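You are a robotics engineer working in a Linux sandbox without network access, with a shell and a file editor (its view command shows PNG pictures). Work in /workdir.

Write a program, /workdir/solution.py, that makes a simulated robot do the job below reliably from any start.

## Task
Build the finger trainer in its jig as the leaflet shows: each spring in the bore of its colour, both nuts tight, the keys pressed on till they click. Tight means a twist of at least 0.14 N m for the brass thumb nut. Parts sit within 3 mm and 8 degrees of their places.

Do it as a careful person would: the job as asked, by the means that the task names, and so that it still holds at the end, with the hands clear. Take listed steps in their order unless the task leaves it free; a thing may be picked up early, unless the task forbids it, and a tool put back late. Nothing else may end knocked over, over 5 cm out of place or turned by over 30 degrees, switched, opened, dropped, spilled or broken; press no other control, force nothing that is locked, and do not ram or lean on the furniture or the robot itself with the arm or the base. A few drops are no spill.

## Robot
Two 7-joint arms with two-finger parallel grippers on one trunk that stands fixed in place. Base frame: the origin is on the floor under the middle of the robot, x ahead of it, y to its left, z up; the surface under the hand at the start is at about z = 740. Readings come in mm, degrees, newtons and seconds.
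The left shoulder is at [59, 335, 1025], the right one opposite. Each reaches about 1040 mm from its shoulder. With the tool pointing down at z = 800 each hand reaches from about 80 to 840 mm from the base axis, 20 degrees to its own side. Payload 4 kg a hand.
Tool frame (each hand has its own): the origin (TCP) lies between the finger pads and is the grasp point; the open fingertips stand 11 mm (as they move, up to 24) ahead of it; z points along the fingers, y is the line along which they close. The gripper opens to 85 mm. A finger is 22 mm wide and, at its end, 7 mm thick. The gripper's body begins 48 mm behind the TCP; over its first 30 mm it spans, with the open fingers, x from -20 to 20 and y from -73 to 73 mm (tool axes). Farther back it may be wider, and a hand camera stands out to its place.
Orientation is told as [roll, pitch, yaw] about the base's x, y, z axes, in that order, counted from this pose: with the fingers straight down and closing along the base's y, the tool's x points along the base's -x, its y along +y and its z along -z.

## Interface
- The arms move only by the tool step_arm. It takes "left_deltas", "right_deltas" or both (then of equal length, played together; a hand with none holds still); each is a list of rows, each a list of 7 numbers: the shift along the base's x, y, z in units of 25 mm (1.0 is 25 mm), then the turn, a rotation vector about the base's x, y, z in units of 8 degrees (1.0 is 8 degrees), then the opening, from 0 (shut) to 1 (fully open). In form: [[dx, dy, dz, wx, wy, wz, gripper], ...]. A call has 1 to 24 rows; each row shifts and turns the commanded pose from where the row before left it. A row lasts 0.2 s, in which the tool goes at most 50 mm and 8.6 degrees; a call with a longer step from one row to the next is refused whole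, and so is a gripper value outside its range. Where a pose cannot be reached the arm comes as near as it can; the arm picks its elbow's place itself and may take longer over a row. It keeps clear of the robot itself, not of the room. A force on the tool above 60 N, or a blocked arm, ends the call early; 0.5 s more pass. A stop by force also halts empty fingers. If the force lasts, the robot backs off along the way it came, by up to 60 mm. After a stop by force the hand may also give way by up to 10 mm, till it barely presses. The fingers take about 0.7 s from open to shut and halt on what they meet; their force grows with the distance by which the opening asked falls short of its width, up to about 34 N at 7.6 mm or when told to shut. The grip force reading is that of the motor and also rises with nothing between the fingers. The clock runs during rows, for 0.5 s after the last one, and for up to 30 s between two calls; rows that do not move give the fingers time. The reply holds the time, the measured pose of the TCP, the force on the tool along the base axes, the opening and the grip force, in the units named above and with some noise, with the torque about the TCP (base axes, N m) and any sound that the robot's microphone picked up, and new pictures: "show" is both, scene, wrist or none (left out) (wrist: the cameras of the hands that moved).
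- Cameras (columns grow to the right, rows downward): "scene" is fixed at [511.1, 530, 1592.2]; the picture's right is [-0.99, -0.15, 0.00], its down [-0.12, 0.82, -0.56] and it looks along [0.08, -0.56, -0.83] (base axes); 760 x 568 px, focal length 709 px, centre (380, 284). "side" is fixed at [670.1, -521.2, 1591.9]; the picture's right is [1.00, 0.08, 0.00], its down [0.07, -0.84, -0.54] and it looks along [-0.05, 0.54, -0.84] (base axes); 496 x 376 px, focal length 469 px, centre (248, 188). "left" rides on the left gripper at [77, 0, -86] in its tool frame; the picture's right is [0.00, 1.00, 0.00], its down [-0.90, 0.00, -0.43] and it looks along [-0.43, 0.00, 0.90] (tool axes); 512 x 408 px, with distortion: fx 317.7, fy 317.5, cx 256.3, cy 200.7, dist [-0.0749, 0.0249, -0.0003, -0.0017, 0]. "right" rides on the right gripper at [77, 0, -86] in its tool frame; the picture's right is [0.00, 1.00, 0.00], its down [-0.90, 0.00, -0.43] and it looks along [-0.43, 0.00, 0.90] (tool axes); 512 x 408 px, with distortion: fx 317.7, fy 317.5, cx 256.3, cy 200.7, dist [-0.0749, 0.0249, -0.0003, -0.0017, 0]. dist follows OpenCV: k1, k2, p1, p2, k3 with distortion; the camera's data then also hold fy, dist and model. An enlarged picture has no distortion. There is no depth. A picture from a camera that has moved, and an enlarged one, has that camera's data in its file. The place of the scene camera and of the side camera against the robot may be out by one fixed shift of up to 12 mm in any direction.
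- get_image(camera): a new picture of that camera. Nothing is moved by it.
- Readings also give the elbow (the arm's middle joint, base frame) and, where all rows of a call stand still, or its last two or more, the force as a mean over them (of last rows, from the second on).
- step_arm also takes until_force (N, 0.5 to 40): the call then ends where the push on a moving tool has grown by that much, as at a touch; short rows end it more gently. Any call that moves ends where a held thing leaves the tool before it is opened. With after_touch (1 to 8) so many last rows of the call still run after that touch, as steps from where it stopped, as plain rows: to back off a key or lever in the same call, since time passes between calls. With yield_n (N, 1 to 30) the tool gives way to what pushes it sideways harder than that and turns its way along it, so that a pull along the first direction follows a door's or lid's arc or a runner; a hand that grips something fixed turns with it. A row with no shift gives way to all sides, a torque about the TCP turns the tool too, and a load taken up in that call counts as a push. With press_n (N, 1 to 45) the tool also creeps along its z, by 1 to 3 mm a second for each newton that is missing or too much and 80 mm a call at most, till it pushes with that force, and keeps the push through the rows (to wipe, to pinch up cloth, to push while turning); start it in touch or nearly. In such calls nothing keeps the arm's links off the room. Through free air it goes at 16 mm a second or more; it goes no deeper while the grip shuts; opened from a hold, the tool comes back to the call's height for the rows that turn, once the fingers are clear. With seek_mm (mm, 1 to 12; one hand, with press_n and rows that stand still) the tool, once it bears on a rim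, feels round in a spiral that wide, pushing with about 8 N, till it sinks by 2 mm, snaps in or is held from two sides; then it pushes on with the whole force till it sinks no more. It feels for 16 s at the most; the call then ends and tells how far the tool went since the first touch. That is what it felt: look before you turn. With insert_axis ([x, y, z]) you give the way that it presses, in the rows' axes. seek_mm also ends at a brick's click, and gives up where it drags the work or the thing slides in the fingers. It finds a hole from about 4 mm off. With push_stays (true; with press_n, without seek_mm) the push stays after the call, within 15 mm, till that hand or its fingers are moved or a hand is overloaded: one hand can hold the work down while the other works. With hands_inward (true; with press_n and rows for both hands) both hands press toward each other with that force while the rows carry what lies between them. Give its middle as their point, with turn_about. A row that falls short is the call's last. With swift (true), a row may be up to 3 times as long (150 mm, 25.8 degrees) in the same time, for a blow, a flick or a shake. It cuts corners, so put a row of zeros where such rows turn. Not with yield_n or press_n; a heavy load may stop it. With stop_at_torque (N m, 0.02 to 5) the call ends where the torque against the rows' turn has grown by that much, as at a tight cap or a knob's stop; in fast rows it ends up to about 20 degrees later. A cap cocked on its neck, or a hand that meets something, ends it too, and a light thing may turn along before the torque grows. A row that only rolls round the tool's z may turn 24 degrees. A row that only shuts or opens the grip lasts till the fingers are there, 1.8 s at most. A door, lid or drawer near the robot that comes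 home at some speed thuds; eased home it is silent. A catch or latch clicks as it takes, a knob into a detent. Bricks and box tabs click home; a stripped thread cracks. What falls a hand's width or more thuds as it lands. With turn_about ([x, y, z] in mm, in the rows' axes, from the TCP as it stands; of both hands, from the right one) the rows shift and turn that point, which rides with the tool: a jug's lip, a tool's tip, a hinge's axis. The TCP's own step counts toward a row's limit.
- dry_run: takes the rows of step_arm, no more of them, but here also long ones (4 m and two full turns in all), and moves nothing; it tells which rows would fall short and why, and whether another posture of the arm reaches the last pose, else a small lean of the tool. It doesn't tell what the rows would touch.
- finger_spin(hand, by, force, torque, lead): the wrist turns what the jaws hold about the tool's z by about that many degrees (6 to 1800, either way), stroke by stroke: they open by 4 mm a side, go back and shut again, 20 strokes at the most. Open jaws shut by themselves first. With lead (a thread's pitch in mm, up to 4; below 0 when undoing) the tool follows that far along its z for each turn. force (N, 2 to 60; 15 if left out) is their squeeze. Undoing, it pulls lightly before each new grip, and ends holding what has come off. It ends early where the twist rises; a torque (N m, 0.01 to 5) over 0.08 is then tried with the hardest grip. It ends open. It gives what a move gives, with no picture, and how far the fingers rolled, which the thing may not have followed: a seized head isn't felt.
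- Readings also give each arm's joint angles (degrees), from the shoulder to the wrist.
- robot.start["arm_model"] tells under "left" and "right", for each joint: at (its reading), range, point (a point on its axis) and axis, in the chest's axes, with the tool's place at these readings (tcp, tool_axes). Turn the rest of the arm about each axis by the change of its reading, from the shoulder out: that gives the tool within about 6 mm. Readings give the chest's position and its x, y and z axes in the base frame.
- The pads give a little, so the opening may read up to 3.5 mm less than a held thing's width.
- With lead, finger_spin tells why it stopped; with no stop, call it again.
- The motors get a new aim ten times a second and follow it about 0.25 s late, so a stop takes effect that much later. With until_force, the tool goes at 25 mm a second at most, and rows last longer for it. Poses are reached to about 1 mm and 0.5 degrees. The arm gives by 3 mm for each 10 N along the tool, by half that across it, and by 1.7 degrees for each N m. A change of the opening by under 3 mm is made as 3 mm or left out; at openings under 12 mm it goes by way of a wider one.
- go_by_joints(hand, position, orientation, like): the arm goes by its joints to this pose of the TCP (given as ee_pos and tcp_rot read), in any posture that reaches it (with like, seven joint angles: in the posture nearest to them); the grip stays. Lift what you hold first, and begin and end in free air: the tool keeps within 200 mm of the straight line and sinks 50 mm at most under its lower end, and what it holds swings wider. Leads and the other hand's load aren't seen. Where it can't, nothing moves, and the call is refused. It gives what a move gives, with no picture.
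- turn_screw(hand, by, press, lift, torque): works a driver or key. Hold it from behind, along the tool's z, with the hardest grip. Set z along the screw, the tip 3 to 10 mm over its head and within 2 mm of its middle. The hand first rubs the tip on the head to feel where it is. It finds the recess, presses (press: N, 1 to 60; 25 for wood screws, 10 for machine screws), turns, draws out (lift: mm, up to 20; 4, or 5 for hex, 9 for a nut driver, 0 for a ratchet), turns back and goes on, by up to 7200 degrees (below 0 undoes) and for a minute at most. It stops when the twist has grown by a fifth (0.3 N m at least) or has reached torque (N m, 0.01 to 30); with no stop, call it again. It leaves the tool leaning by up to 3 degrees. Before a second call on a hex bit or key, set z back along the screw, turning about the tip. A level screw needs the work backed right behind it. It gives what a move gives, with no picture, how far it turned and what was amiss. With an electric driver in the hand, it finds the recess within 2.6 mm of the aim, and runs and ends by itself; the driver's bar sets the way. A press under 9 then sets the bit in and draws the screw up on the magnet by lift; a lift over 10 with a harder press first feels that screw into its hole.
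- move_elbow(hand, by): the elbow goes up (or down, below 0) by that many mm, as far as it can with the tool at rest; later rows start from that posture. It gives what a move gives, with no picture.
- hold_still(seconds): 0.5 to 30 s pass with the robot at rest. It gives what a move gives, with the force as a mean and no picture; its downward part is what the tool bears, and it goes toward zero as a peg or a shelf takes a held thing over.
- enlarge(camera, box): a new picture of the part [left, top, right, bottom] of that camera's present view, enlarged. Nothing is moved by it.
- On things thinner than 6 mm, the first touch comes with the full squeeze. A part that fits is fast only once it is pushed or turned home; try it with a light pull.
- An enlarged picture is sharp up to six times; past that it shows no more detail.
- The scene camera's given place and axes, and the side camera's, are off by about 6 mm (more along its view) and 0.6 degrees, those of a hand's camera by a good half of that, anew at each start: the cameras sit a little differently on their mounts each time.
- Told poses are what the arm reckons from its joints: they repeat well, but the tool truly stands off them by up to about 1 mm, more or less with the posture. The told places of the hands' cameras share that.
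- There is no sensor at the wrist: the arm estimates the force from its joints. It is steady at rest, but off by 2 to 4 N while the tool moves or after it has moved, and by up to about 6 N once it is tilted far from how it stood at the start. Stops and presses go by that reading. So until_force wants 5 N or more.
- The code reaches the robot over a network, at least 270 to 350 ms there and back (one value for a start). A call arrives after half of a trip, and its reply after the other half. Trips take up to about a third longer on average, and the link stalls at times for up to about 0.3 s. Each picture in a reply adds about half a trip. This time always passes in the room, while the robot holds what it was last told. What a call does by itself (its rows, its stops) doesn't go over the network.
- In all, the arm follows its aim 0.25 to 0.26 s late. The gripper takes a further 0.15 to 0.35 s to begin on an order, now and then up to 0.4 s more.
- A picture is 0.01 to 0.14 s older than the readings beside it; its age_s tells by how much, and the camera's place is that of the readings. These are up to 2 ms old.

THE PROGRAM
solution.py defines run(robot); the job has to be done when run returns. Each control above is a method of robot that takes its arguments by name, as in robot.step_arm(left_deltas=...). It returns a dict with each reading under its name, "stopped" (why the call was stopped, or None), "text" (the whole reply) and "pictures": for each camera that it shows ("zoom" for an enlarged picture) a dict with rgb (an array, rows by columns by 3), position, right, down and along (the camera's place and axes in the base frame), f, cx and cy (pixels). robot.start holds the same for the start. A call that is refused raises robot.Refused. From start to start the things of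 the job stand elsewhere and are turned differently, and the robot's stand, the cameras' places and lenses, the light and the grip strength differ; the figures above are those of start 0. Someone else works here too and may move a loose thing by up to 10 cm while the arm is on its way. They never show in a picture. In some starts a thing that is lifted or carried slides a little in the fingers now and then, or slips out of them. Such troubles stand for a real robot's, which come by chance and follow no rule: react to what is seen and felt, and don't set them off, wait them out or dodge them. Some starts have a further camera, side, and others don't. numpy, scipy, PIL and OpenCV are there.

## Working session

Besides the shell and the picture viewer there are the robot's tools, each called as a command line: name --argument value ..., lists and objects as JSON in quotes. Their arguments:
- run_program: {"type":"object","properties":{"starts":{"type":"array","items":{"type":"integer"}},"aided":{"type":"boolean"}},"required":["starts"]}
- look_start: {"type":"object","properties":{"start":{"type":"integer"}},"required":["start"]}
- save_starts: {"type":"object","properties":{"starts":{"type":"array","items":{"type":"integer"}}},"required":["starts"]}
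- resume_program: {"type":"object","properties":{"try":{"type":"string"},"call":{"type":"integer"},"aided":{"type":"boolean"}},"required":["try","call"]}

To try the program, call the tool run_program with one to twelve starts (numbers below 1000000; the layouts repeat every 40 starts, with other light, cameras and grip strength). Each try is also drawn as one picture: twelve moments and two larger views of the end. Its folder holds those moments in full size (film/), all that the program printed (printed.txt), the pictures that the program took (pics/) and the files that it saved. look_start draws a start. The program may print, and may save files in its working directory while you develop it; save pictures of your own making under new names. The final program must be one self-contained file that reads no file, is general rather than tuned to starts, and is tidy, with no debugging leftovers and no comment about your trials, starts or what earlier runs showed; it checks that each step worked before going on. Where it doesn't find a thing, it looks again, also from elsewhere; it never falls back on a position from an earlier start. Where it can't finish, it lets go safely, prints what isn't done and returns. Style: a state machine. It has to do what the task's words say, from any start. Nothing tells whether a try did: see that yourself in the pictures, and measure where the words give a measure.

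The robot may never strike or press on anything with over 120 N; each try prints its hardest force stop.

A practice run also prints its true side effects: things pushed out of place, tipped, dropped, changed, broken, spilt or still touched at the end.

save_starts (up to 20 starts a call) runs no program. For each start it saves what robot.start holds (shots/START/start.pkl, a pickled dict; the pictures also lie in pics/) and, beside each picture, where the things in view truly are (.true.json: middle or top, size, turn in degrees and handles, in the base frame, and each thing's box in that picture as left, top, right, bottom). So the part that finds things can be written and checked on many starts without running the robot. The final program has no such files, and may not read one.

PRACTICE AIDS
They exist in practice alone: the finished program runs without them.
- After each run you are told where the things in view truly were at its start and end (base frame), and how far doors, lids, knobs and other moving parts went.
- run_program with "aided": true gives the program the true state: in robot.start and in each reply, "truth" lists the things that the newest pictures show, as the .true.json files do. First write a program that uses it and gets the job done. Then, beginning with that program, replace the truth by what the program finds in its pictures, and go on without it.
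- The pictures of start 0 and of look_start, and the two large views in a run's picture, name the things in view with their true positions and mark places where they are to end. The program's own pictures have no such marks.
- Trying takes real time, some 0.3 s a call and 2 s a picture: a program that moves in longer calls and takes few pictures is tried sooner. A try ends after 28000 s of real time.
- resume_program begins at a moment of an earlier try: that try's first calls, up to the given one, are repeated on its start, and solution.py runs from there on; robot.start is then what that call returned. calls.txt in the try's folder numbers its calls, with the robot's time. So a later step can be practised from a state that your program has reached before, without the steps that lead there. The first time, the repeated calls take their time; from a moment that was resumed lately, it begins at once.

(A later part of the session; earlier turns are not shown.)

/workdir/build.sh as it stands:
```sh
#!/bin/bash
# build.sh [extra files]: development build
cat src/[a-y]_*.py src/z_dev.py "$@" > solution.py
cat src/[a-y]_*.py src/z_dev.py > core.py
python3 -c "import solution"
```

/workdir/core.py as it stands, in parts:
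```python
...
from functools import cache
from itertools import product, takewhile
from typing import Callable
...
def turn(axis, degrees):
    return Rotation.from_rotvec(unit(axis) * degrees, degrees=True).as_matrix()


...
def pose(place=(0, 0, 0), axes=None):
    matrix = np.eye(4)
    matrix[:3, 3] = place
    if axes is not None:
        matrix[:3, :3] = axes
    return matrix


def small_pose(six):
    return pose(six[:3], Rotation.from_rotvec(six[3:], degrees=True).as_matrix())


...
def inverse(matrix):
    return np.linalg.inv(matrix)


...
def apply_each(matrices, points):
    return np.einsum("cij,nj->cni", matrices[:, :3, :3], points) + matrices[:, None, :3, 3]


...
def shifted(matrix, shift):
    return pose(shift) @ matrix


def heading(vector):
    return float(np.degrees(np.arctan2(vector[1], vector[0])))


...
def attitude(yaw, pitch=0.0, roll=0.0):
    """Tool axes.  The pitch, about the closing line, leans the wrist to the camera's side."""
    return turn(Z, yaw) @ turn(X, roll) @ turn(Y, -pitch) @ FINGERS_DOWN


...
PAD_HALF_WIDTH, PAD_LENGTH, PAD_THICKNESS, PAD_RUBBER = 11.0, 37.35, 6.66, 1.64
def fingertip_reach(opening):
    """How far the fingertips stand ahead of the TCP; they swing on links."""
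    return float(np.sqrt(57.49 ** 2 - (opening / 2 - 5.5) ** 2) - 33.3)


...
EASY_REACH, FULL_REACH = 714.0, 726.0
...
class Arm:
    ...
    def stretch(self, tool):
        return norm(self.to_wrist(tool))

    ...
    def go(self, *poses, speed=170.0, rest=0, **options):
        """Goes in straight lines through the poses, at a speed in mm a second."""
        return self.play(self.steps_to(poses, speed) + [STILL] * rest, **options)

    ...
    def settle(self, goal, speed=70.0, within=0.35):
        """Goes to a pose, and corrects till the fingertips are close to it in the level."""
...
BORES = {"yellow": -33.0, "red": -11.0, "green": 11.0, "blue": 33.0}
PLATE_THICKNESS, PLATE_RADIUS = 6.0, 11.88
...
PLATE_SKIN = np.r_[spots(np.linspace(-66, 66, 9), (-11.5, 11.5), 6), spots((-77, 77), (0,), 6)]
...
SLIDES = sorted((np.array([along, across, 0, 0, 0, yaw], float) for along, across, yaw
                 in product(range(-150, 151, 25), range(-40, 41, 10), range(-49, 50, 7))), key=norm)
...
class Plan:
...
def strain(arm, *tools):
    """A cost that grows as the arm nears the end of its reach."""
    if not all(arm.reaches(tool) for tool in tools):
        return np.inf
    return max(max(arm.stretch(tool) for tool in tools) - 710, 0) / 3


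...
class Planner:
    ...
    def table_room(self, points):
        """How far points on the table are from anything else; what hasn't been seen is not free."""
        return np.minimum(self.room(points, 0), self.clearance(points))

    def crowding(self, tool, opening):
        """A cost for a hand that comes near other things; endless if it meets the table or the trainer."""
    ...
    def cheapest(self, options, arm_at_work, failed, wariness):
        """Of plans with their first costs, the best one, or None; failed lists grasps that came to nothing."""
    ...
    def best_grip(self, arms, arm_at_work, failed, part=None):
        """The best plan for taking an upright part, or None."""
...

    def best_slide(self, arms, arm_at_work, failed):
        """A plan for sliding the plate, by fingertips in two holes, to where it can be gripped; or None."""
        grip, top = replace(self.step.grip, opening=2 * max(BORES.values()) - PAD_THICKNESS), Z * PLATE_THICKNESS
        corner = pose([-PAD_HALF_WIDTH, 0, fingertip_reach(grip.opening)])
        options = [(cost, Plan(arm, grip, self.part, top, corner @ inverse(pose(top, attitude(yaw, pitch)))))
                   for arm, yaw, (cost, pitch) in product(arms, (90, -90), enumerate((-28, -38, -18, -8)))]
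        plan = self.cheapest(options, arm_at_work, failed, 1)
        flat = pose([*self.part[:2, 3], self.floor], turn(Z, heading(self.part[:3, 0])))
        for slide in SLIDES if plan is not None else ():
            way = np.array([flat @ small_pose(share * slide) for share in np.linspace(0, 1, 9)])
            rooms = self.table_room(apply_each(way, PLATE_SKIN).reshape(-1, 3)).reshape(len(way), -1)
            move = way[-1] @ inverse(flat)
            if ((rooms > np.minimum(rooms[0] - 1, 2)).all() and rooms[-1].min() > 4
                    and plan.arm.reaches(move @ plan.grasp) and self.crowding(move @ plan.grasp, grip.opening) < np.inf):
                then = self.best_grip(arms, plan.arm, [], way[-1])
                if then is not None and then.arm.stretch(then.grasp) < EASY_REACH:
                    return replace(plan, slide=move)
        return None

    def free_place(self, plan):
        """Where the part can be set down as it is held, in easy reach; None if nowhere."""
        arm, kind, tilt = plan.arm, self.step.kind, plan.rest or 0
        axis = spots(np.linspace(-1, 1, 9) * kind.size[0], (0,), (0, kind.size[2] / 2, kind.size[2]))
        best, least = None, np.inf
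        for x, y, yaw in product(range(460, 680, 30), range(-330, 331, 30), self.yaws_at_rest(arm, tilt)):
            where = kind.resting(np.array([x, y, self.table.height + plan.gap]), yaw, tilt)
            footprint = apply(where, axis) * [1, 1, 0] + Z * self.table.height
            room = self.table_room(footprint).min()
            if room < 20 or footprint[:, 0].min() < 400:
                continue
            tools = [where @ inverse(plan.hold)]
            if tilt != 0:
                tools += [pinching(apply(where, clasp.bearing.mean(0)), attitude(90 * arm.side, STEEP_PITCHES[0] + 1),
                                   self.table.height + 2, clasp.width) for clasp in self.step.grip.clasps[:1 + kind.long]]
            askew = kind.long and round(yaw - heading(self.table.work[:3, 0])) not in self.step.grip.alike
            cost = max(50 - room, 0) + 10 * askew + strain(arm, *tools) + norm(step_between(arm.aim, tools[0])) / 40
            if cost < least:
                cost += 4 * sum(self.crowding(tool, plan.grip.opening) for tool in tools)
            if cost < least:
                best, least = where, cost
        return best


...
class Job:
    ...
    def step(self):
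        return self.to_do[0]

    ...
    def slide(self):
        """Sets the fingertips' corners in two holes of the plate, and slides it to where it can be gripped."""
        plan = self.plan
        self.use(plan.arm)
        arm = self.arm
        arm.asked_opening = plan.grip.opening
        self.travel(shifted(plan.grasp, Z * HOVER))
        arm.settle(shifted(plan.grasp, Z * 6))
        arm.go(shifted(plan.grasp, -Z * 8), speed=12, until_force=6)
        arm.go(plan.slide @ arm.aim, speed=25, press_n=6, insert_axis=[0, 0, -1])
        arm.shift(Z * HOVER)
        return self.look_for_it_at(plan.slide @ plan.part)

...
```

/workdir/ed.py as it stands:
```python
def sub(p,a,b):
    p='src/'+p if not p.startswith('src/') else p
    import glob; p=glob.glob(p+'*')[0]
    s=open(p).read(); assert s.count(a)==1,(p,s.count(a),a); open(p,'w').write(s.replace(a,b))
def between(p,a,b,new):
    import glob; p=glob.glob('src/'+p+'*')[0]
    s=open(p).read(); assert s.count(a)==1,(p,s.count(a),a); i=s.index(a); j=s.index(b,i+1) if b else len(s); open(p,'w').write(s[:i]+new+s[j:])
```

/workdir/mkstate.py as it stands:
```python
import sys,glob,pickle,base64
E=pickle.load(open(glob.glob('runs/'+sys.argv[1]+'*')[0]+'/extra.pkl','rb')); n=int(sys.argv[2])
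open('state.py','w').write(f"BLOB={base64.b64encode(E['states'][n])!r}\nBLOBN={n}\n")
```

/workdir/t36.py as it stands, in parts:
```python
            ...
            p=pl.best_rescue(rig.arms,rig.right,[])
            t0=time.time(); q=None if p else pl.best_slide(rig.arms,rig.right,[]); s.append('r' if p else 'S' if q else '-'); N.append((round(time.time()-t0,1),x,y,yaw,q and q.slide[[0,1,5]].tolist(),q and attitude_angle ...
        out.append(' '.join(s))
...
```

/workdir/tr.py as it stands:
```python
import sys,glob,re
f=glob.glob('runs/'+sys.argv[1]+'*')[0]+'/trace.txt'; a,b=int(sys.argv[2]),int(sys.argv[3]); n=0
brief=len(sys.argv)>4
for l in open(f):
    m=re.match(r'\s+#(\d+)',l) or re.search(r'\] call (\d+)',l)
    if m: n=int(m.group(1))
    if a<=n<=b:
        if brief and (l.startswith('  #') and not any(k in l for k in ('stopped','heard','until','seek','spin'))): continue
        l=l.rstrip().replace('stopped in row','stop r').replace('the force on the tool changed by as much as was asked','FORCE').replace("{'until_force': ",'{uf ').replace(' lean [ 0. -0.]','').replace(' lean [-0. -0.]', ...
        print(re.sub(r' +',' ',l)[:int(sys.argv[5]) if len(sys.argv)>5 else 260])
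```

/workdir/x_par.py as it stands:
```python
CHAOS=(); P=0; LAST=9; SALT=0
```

```bash
cd /workdir; python3 tr.py 041_start38 304 335 | cut -c1-200;  python3 mkstate.py 038_start35 330; ./build.sh state.py x_chaos.py x_par.py
```

```text
 #304 457.2 r 6x [ -0. 149.9 -0. ] -> [519.1, -85.4, 964.9] [-0.1, 17.9, -90.1] F[-0.1, -0.3, -1.1] w34.8
 plan [634.9 -19.68 740.58] yaw 83.2 [644.9 -19.65 740.58] yaw 90.2 tilt 0 rest None w 24.5 59.34 crowd 0.0 right [-179.82 -28. -0. ] flip None stretch 542 cpu 3.2
 TRUTH [([645, -20, 743], -90, 0)]
SLIDE [put on the guide plate] call 305 t=457
 #306 464.4 r 17x [ 126.4 64.4 -164.9] -> [645.3, -20, 799.9] [0.2, 27.9, -179.6] F[-1.7, 1.1, 0.4] w60.0
 #307 465.9 r 3x [ 0.1 -0.2 -26. ] -> [645.9, -20.3, 774.1] [0.2, 27.9, -179.6] F[-2, 1, -0.2] w60.0
 #308 466.9 r 1x [ 0. -0.3 0. ] -> [645.9, -20.3, 774.1] [0.2, 27.9, -179.7] F[-1.9, 1.1, -0.2] w60.0
 #309 468.0 r 1x [ 0. -0.3 0. ] -> [645.9, -20.3, 774.1] [0.2, 27.9, -179.7] F[-2, 1, -0.2] w60.0
 #310 469.1 r 1x [ 0. -0.3 0. ] -> [646.1, -21.5, 774.1] [0.2, 27.9, -179.7] F[-1.7, 1.3, -0.4] w60.0
 #311 471.4 r 6x [ -0.1 0.6 -14. ] {uf 6} -> [646.1, -20.3, 765] [0.2, 27.9, -179.6] F[-1.1, 0.9, 0] w60.0 stop r 6 (right hand): FORCE
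 #312 472.7 r 2x [-9.9 -0.2 0. ] {'press_n': 6} -> [637.3, -19.5, 764.8] [-0.6, 28.4, 173] F[-1.6, 2.2, 5.8] w60.0
 #313 474.3 r 3x [ 0. 0. 32.] -> [635.7, -21.3, 792.2] [-0.4, 27.8, 173] F[-1, 1.5, 0.2] w60.0
 TRUTH [([636, -21, 743], -97, 0)]
FIND [put on the guide plate] call 313 t=474
 #314 478.8 r 18x [ -1.2 -78.8 132.8] -> [634.6, -99.8, 925.1] [0.2, 18.2, -89.8] F[0, -0.3, -0.9] w60.0
SURVEY [put on the guide plate] call 315 t=479
 #317 481.8 r 4x [ 1.2 93.6 -14.8] -> [636.1, -5.7, 909.9] [-0.1, -1.9, -90.1] F[-1.9, -0.6, -0.5] w60.0
 #320 485.2 r 7x [-61.9 -59.3 -17.4] -> [573.9, -65.7, 892.8] [23.1, 16.7, -83.2] F[-1.5, 1.6, -1.3] w60.0
 fit1 pic12 any_pose lead [636.09 -19.86 752.2 ] [([636, -19.9, 743.3], 0), ([636, -19.9, 743.3], 0), ([636, -19.9, 743.2], 0)]
 #323 489.4 r 7x [ -54.3 -169.7 72.2] -> [519.9, -235.2, 965.5] [0.2, 18.1, -90] F[0.2, -0.8, -1.5] w60.0
 #325 492.1 r 6x [ -0.1 150. -0.1] -> [519.3, -85.1, 964.6] [0.1, 18, -90] F[0.2, -0.2, 0.1] w60.0
 plan None [636.03 -19.94 740.26] yaw 83.5 tilt 0 rest 0 w 24.5 38.5 crowd 0.2 right [-96.54 -0. -0. ] flip None stretch 624 cpu 2.3
 TRUTH [([636, -21, 743], -97, 0)]
PICK [put on the guide plate] call 326 t=492
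 #327 496.5 r 8x [ 109.3 0. -168.1] -> [628.8, -85.3, 796.9] [-0.1, 0, -96.4] F[-1.2, 0.2, -1.1] w38.8
 fit2 pic17 plate [636. -19.78 740.19] yaw 83.5 q0.99
 #329 499.8 r 8x [ 0.3 0.4 -32. ] {uf 8} -> [629.5, -84.6, 766.6] [0.1, 0.1, -96.5] F[-2.4, -0.7, 2.5] w38.8
 #330 501.3 r 1x [0. 0. 0.] -> [629.6, -84.7, 765.3] [0.2, 0.1, -96.5] F[-1, -0.1, -0.7] w24.0
 #331 503.0 r 3x [ 0. 0. 32.] -> [628.9, -84.2, 797.6] [0.1, 0, -96.5] F[-1.4, -0.2, -2.2] w24.0
 TRUTH [([636, -20, 775], -96, 0)]
SET_DOWN [put on the guide plate] call 331 t=503
 #332 506.2 r 9x [-48.9 -10.6 0.1] -> [580.3, -95.7, 797.3] [0.4, 0, -90.1] F[1.3, 0, -1.6] w24.0
 #333 507.4 r 1x [ -0. 0.1 -26. ] -> [579.9, -95.3, 771.1] [0.4, 0, -90.1] F[-1, -1, -1.9] w24.0
 #334 509.1 r 4x [ 0.1 0. -9. ] {uf 6} -> [580.4, -95.4, 765.5] [0.4, 0, -90.1] F[-1.8, -0.4, 3.7] w24.0
 #335 511.2 r 1x [0. 0. 0.] -> [580.3, -95.4, 765.5] [0.4, 0, -90.1] F[-0.8, 0.1, -0.6] w39.2
```

resume_program --try "038_start35" --call 330 --aided true

```text
start 35: the program ran to its end; ended at 752 s after 160 calls; force stops 0; side effects: none; picture: runs/042_start35/film.png
truly, at the start (base frame, mm): black trainer frame middle [789.0, 137.0, 775.0], turned -116.0 degrees; silver guide plate middle [821.0, -50.0, 755.0], turned -70.0 degrees; yellow spring middle [597.0, 155.0, 776.0], turned -105.0 degrees; white plunger middle [571.0, 266.0, 765.0], turned -105.0 degrees; red spring middle [623.0, 251.0, 776.0], turned -105.0 degrees; white plunger middle [558.0, 218.0, 765.0], turned -105.0 degrees; green spring middle [584.0, 107.0, 776.0], turned -105.0 degrees; white plunger middle [545.0, 169.0, 765.0], turned -105.0 degrees; blue spring middle [610.0, 203.0, 776.0], turned -105.0 degrees; white plunger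 middle [532.0, 121.0, 765.0], turned -105.0 degrees; teal finger key middle [628.0, -72.0, 747.0], turned -102.0 degrees; teal finger key middle [774.0, -160.0, 747.0], turned -57.0 degrees; teal finger key middle [704.0, -146.0, 747.0], turned -83.0 degrees; teal finger key middle [808.0, -236.0, 747.0], turned -71.0 degrees; brass thumb nut middle [683.0, -287.0, 752.0], turned -71.0 degrees; brass thumb nut middle [766.0, -336.0, 752.0], turned -91.0 degrees
truly, at the end (base frame, mm): black trainer frame middle [700.0, 0.0, 785.0], turned -90.0 degrees; silver guide plate middle [700.0, 0.0, 806.0], turned -90.0 degrees; yellow spring middle [700.0, 32.0, 778.0], turned -76.0 degrees; white plunger middle [700.0, 11.0, 807.0], turned -105.0 degrees; red spring middle [700.0, 11.0, 778.0], turned -105.0 degrees; white plunger middle [700.0, 32.0, 807.0], turned -115.0 degrees; green spring middle [700.0, -11.0, 778.0], turned -105.0 degrees; white plunger middle [700.0, -33.0, 807.0], turned -105.0 degrees; blue spring middle [700.0, -33.0, 778.0], turned -105.0 degrees; white plunger middle [700.0, -11.0, 807.0], turned -106.0 degrees; teal finger key middle [628.0, -72.0, 747.0], turned -102.0 degrees; teal finger key middle [774.0, -160.0, 747.0], turned -57.0 degrees; teal finger key middle [704.0, -146.0, 747.0], turned -83.0 degrees; teal finger key middle [808.0, -236.0, 747.0], turned -71.0 degrees; brass thumb nut middle [683.0, -287.0, 752.0], turned -71.0 degrees; brass thumb nut middle [766.0, -336.0, 752.0], turned -91.0 degrees
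The finger trainer is built.
9:SURVEY>FIND@346 9:FIND>FIND@348 9:SURVEY>FIND@371 9:SURVEY>FIND@390 9:SURVEY>FIND@403 9:SURVEY>SLIDE@416 9:AIM>LOST@439 9:SURVEY>SLIDE@455 | sim 752s real 256s calls 490
```

```bash
cd /workdir; python3 tr.py 042_start35 345 365 | cut -c1-200
```

```text
 #345 527.8 r 6x [ 0.1 150.1 -0. ] -> [519.9, -86.9, 965.4] [0.1, 17.9, -90.1] F[-0.2, -0.7, 0.8] w34.9
 TRUTH [([772, -64, 743], -77, 180)]
FIND [put on the guide plate] call 346 t=528
 #347 533.9 r 8x [216.4 -42.4 -40. ] -> [736.4, -130.2, 925.3] [-0.1, 18, -90.1] F[-0.4, -0.6, 0] w34.9
FIND [put on the guide plate] call 348 t=534
SEARCH [put on the guide plate] call 348 t=534
 #349 536.7 r 6x [ -46.3 -157.5 40. ] -> [689.5, -287.5, 965.4] [-0.1, 18, -90.1] F[0, 0.4, 0.5] w34.9
FIND [put on the guide plate] call 350 t=537
SEARCH [put on the guide plate] call 350 t=537
 #351 539.7 r 7x [ 0.1 170.1 -0. ] -> [689.9, -117.4, 965.3] [-0.1, 18, -90.1] F[-1.2, -0.7, 1.2] w34.9
FIND [put on the guide plate] call 352 t=540
SEARCH [put on the guide plate] call 352 t=540
 #353 543.4 r 11x [ 0.1 -340. -0. ] -> [690.2, -457.8, 965] [-0.1, 18, -90.1] F[-0.4, -0.7, -0.8] w34.9
FIND [put on the guide plate] call 354 t=543
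SEARCH [put on the guide plate] call 354 t=543
 #355 546.6 r 9x [-210.4 116.8 -15.1] -> [479.2, -340.7, 949.7] [0, 18, -90.1] F[0.8, -1.1, 0.9] w34.9
 #356 549.7 l 11x [ 210.8 -224.6 17.1] -> [691.5, 113.8, 967.4] [0.1, 18.1, 90] F[-0.1, 1.1, -2] w17.7
FIND [put on the guide plate] call 357 t=550
SEARCH [put on the guide plate] call 357 t=550
 #358 553.5 l 12x [ -0.1 340.1 -0. ] -> [691.3, 453.7, 967.1] [0, 18.2, 90] F[-0.8, -0.6, -0.3] w17.7
FIND [put on the guide plate] call 359 t=554
SEARCH [put on the guide plate] call 359 t=554
 #360 556.1 l 6x [ -0.1 -169.8 0.1] -> [691.5, 283.8, 968] [0, 18.1, 90] F[-0.1, 0, -0.2] w17.7
FIND [put on the guide plate] call 361 t=556
 #362 559.2 l 8x [-211. 54.8 -17.3] -> [480.9, 338.3, 950] [0, 18.1, 90] F[1.2, 1, 0.5] w17.7
 #363 562.3 r 11x [263.8 153.7 -24.8] -> [743.1, -186.4, 925.1] [-0.1, 18, -90.1] F[-0.9, -0.4, -0.8] w34.9
SURVEY [put on the guide plate] call 364 t=562
```

```bash
cd /workdir; python3 tr.py 042_start35 414 475 | grep -v "^FIND\|^SURVEY" | cut -c1-200
```

```text
 #415 637.8 r 6x [ 0.1 149.9 -0. ] -> [519.9, -86.7, 965] [0, 17.9, -90.1] F[-0.2, -1.2, -0.1] w34.9
 plan [776.76 -37.54 740.31] yaw 82.5 [772.86 -64.18 740.31] yaw 103.5 tilt 0 rest None w 24.5 59.34 crowd 0.0 right [-166.51 -18. 0. ] flip None stretch 675 cpu 1.7
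 TRUTH [([772, -64, 743], -77, 180)]
SLIDE [put on the guide plate] call 416 t=638
 #417 642.6 r 14x [ 257. 23.5 -165.5] -> [776.9, -64, 799.6] [0.1, 18, -166.4] F[-1.7, -0.2, -0.4] w60.0
 #418 644.1 r 3x [ 0. 0.1 -26. ] -> [776.8, -63.4, 773.8] [0.1, 18, -166.4] F[-1.5, 0.1, 0.7] w60.0
 #419 645.1 r 1x [ 0.2 -0.1 -0. ] -> [777.7, -64.1, 774] [0, 18, -166.4] F[-1.7, -0.5, 1.7] w60.0
 #420 646.2 r 1x [-0.4 0.3 -0.2] -> [776.8, -63.3, 774] [0, 18, -166.4] F[-2.7, -0.7, 1.1] w60.0
 #421 647.2 r 1x [ 0.2 -0.2 -0.2] -> [776.8, -63.4, 774] [0, 18, -166.4] F[-2.7, -0.7, 1.2] w60.0
 #422 649.2 r 6x [ 0. -0. -13.8] {uf 6} -> [778.5, -63.3, 765.4] [0.1, 18.4, -166.4] F[-3.1, -0.5, 6.6] w60.4
 #423 651.6 r 5x [ 4. 24.4 0. ] {'press_n': 6} -> [783.1, -40.1, 766.6] [-0.2, 18.2, 172.6] F[-1.9, -0.5, 5.4] w55.3
 #424 653.0 r 3x [ 0. 0. 32.] -> [781, -39.3, 791.8] [0, 17.9, 172.4] F[-2, 0.3, -0.7] w59.2
 TRUTH [([779, -39, 743], -97, 180)]
 #425 657.3 r 17x [-44.9 -87.5 133.5] -> [735.4, -126.9, 925.4] [0.1, 17.9, -89.9] F[-1, 0.1, -0.1] w59.2
 #428 660.1 r 4x [-49.4 58.2 -13.9] -> [685.6, -68.4, 911.6] [-0.2, -1.9, -89.9] F[-1.4, -0.4, -0.2] w59.2
 #431 663.4 r 7x [ 30.9 -18.4 -18.1] -> [716.7, -87.9, 894.2] [23.2, 16.7, -82.9] F[-0.4, 0.4, -0.1] w59.2
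 fit5 pic51 any_pose lead [778.65 -39.36 752.23] [([780.1, -39.1, 743], 0), ([780.1, -39.1, 743], 0), ([780.1, -39.1, 743], 0)]
 plan None [780.11 -39.13 739.99] yaw -96.4 tilt 0 rest None w 24.5 37 crowd 0.0 right [-96.43 -28. -0. ] flip 0 stretch 717 cpu 0.9
 TRUTH [([779, -39, 743], -97, 180)]
PICK [put on the guide plate] call 433 t=663
 #434 668.0 r 9x [ 61.5 34.8 -94.4] -> [777.9, -52.3, 798.3] [-0.2, 28.2, -96.6] F[-0.2, -0.7, 0.1] w37.2
 fit6 pic54 plate [779.78 -38.96 740.04] yaw -96.5 q1.00
 fit7 pic54 plate [779.78 -38.96 740.05] yaw -96.5 q1.00 marks 0.80
 #436 671.5 r 8x [ -0.3 -0. -32. ] {uf 8} -> [777.5, -53.1, 766.8] [-0.2, 28.2, -96.6] F[0, -0.5, 0.4] w37.2
 #437 672.9 r 1x [0. 0. 0.] -> [777.5, -53.2, 767.1] [-0.2, 28.2, -96.6] F[-0.2, -1, 0.8] w24.0
 #438 674.4 r 3x [ 0. 0. 32.] -> [778.1, -52.1, 799.8] [-0.3, 28.2, -96.6] F[-0.5, -0.8, -0.7] w24.0
 TRUTH [([779, -38, 775], -97, 180)]
AIM [put on the guide plate] call 438 t=674
 #439 676.1 r 6x [-25.5 -12.9 106.2] -> [759.3, -55.5, 899.3] [-0.2, 28.2, -96.6] F[1.2, -0.8, -1.1] w0.0 stop r 4 (right hand): the held thing left the tool
 TRUTH [([775, -48, 743], -75, 180)]
LOST [put on the guide plate] call 439 t=676
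 #440 677.9 r 1x [0. 0. 0.] -> [759.5, -55.5, 899.5] [-0.2, 28.2, -96.6] F[1.6, -1.5, -0.4] w34.9
 #441 679.7 r 4x [-22.6 -74.6 25.6] -> [736.8, -130.7, 924.5] [0, 18.1, -90.1] F[0.6, 0.3, -1.1] w34.9
 TRUTH [([775, -48, 743], -75, 180)]
 #443 681.5 r 2x [ 0.9 -5.6 0.2] -> [737.4, -135.9, 925.1] [0, 18.2, -90.1] F[0.5, -0.7, -0.2] w34.9
 #446 684.3 r 4x [-48.9 62.2 -13.9] -> [688.7, -73.7, 912.1] [0, -2.1, -90] F[-1.2, -0.7, 0.8] w34.9
 #449 687.6 r 7x [ 23.5 -22.3 -18.2] -> [712.4, -96, 893.3] [22.8, 16.6, -83] F[-0.1, 0.5, 0.7] w34.9
 fit8 pic59 any_pose lead [773.74 -48.38 752.23] [([775.4, -47.8, 743.2], 0), ([775.4, -47.8, 743.2], 0), ([775.1, -47.8, 743.4], 3)]
 #452 692.2 r 9x [-192. -141.2 71.8] -> [519.9, -237.4, 965.4] [0.1, 18.1, -89.7] F[-0.2, -0.7, 0.4] w34.9
 #454 694.8 r 6x [ 0.1 150.1 -0.1] -> [520.2, -87.5, 964.6] [0, 18.1, -89.7] F[-1.2, -1, -0.2] w34.9
 plan [775.36 -47.76 740.24] yaw 83.8 [775.36 -47.76 740.24] yaw 104.8 tilt 0 rest None w 24.5 59.34 crowd 0.0 right [-165.23 -18. 0. ] flip None stretch 683 cpu 1.5
 TRUTH [([775, -48, 743], -75, 180)]
SLIDE [put on the guide plate] call 455 t=695
 #456 699.5 r 14x [ 259.4 40.2 -165.5] -> [778.9, -48.4, 799.5] [0, 17.8, -165.1] F[-2.3, -0.4, -0.7] w60.0
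 #457 701.0 r 3x [ 0.2 0.3 -26. ] -> [779.3, -47.2, 773] [-0.1, 17.8, -165.1] F[-0.9, 0.9, 0.7] w60.0
 #458 702.0 r 1x [0.4 0.1 0.3] -> [779.4, -47.3, 773.5] [-0.1, 17.8, -165.1] F[-0.8, 0.9, 0.7] w60.0
 #459 703.1 r 1x [ 0.3 0.2 -0. ] -> [779.3, -47.3, 773.3] [-0.1, 17.8, -165.1] F[-0.8, 0.9, 0.7] w60.0
 #460 704.1 r 1x [0.4 0.2 0.1] -> [780.3, -47, 773.6] [-0.1, 17.8, -165.1] F[-0.8, -0.3, 2] w60.0
 #461 706.1 r 6x [ -0.6 -0.2 -14.2] {uf 6} -> [781.5, -46.3, 765.8] [0.2, 18.5, -165.5] F[-2.4, -0.3, 6.2] w60.4
 #462 708.1 r 3x [ 0.3 -2.4 0. ] {'press_n': 6} -> [782.1, -48.6, 765.9] [-0.2, 18.5, 173.6] F[-1.6, 1.4, 5.1] w60.0
 #463 709.5 r 3x [ 0. 0. 32.] -> [780.3, -49.2, 792.6] [0.3, 18.2, 173.8] F[-1.9, 0.3, -0.9] w59.7
 TRUTH [([777, -48, 743], -92, 180)]
 #464 713.8 r 17x [-42.6 -86.7 132.4] -> [737.7, -136.5, 925.8] [-0.1, 17.7, -90.1] F[-0.6, 0.9, -0.1] w59.7
 #467 716.6 r 4x [-48.6 61.9 -14.2] -> [688.8, -74.7, 911.9] [0, -2.2, -90.1] F[-1, 0.4, 0.5] w59.7
 #470 719.9 r 7x [ 26.5 -21.1 -18.2] -> [715, -95.3, 893.9] [23.1, 16.6, -82.9] F[-1.2, -2.1, -0.4] w59.7
 fit9 pic67 any_pose lead [776.91 -47.99 752.23] [([778.4, -47.9, 743], 0), ([778.4, -47.9, 743.1], 0), ([778.4, -47.9, 743.1], 0)]
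 plan None [778.42 -47.91 740.05] yaw -92.2 tilt 0 rest None w 24.5 37 crowd 0.0 right [-92.22 -28. -0. ] flip 0 stretch 720 cpu 0.8
 TRUTH [([777, -48, 743], -92, 180)]
PICK [put on the guide plate] call 472 t=720
 #473 724.4 r 9x [ 61.5 9.3 -94.3] -> [776.2, -86.7, 798.9] [-0.3, 28.1, -92.2] F[0.1, -0.6, -0.3] w36.7
 fit10 pic70 plate [778.03 -47.79 739.67] yaw -92.2 q1.00
 fit11 pic70 plate [778.03 -47.78 739.57] yaw -92.2 q1.00 marks 0.80
 #475 727.9 r 8x [ -0.3 0.2 -32.3] {uf 8} -> [776.1, -85.8, 766.6] [-0.3, 28.1, -92.2] F[0.5, -0.7, 1.1] w36.7
```

```bash
cd /workdir; cat > e1.py <<'E'
from ed import *
between('f_','    def best_slide(self','    def free_place(','''    def slides(self, arms):
        """The moves over the free table, the least first, after which the plate can be gripped."""
        flat = pose([*self.part[:2, 3], self.floor], turn(Z, heading(self.part[:3, 0])))
        for slide in SLIDES:
            way = np.array([flat @ small_pose(share * slide) for share in np.linspace(0, 1, 9)])
            rooms = self.table_room(apply_each(way, PLATE_SKIN).reshape(-1, 3)).reshape(len(way), -1)
            if (rooms > np.minimum(rooms[0] - 1, 2)).all() and rooms[-1].min() > 4:
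                plan = self.best_grip(arms, None, [], way[-1])
                if plan is not None and plan.arm.stretch(plan.grasp) < EASY_REACH:
                    yield way[-1] @ inverse(flat)

    def best_slide(self, arms, arm_at_work, failed):
        """A plan for sliding the plate, by fingertips in two holes, to where it can be gripped; or None."""
        grip, top = replace(self.step.grip, opening=2 * max(BORES.values()) - PAD_THICKNESS), Z * PLATE_THICKNESS
        corner = pose([-PAD_HALF_WIDTH, 0, fingertip_reach(grip.opening)])
        for move in islice(self.slides(arms), 40):
            options = []
            for arm, yaw, (cost, pitch) in product(arms, (90, -90), enumerate((-28, -38, -18, -8))):
                hold = corner @ inverse(pose(top, attitude(yaw, pitch)))
                end = move @ self.part @ inverse(hold)
                options.append((cost + strain(arm, end) + self.crowding(end, grip.opening),
                                Plan(arm, grip, self.part, top, hold, slide=move)))
            plan = self.cheapest(options, arm_at_work, failed, 1)
            if plan is not None:
                return plan
        return None

''')
sub('a_','from itertools import product, takewhile','from itertools import islice, product, takewhile')
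sub('g_','''        arm.settle(shifted(plan.grasp, Z * 6))
''','''        arm.go(shifted(plan.grasp, Z * 6))
''')
E
python3 e1.py; ./build.sh; sed -i 's/q.slide\[\[0,1,5\]\].tolist()/heading(q.slide[:3,0])/' t36.py; time python3 t36.py | cut -c1-400 | head -15;  echo "CHAOS=(9,); P=1; LAST=9; SALT=2; NDROP=3" > x_par.py; ./build.sh x_chaos.py x_par.py
```

```text
yaw\x ['y=-200', 'y=-120', 'y=-40', 'y=40']
     0 4 5 5 6 8 0 2 4 6 8 | 0 4 5 5 6 8 0 2 4 6 8 | 0 4 5 5 6 8 0 2 4 6 8 | 0 4 5 5 6 8 0 2 4 6 8
  0  g g g g g g g g g g g | # # # # # # # g g g g | # # # # # # # g g g g | # # # # # # # g g g g
 30  g g g g g g g g g g g | # # # g g g g g g g g | # # # # # # # g g g g | # # # # # # # g g g g
 45  g g g g g g g g g g g | g # # g g g g g g g g | g # # # # # g g g g g | g # # # # # g g g g S
 60  g g g g g g g g g g S | g # # g g g g g g g S | g # # # # # g g g g S | g # # # # # g g g S S
 70  g g g g g g g g g S S | g # # g g g g g g S S | g # # # # g g g S S S | g # # # # S g S S S S
 80  g g g g g g g S S S S | g # # g g g g S S S S | g # # # S g g S S S S | g # # # S S S S S S S
 90  g g g g g g S S S S S | g g # g g g S S S S S | g S # S r S S S S S S | g S # S r S S S S S S
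100  g g g g g S S S S S S | g g g # S S S S S S S | g # # # S S S S S S S | g # # # S g g S S S S
110  g g g g g g S S S S S | g g g # # S S S S S S | g # # # # S g S S S S | g # # # # g g g S S S
120  g g g g g g g S S S S | g g g # # # g S S S S | g # # # # # g g g S S | g # # # # # g g g g S
135  g g g g g g g g g g S | g g g # # # g g S S S | g # # # # # g g g g S | g # # # # # g g g g g
150  g g g g g g g g g g g | g g g # # # # g g g S | # # # # # # # g g g g | # # # # # # # g g g g
[(2.0, 880, -120, 100, -42.0, np.float64(-38.0)), (1.8, 880, -40, 90, -28.0, np.float64(-38.0)), (1.8, 880, 40, 90, 28.0, np.float64(-38.0)), (1.5, 880, -120, 110, 34.99999999999999, np.float64(-38.0)), (1.4, 880, 40, 80, -35.0, np.float64(-38.0)), (1.4, 880, -120, 90, -35.0, np.float64(-38.0)), (1.4, 880, -200, 100, -42.0, np.float64(-38.0)), (1.4, 880, -40, 100, 35.0, np.float64(-38.0))]
real	1m15.744s
user	1m13.447s
sys	0m2.375s
```

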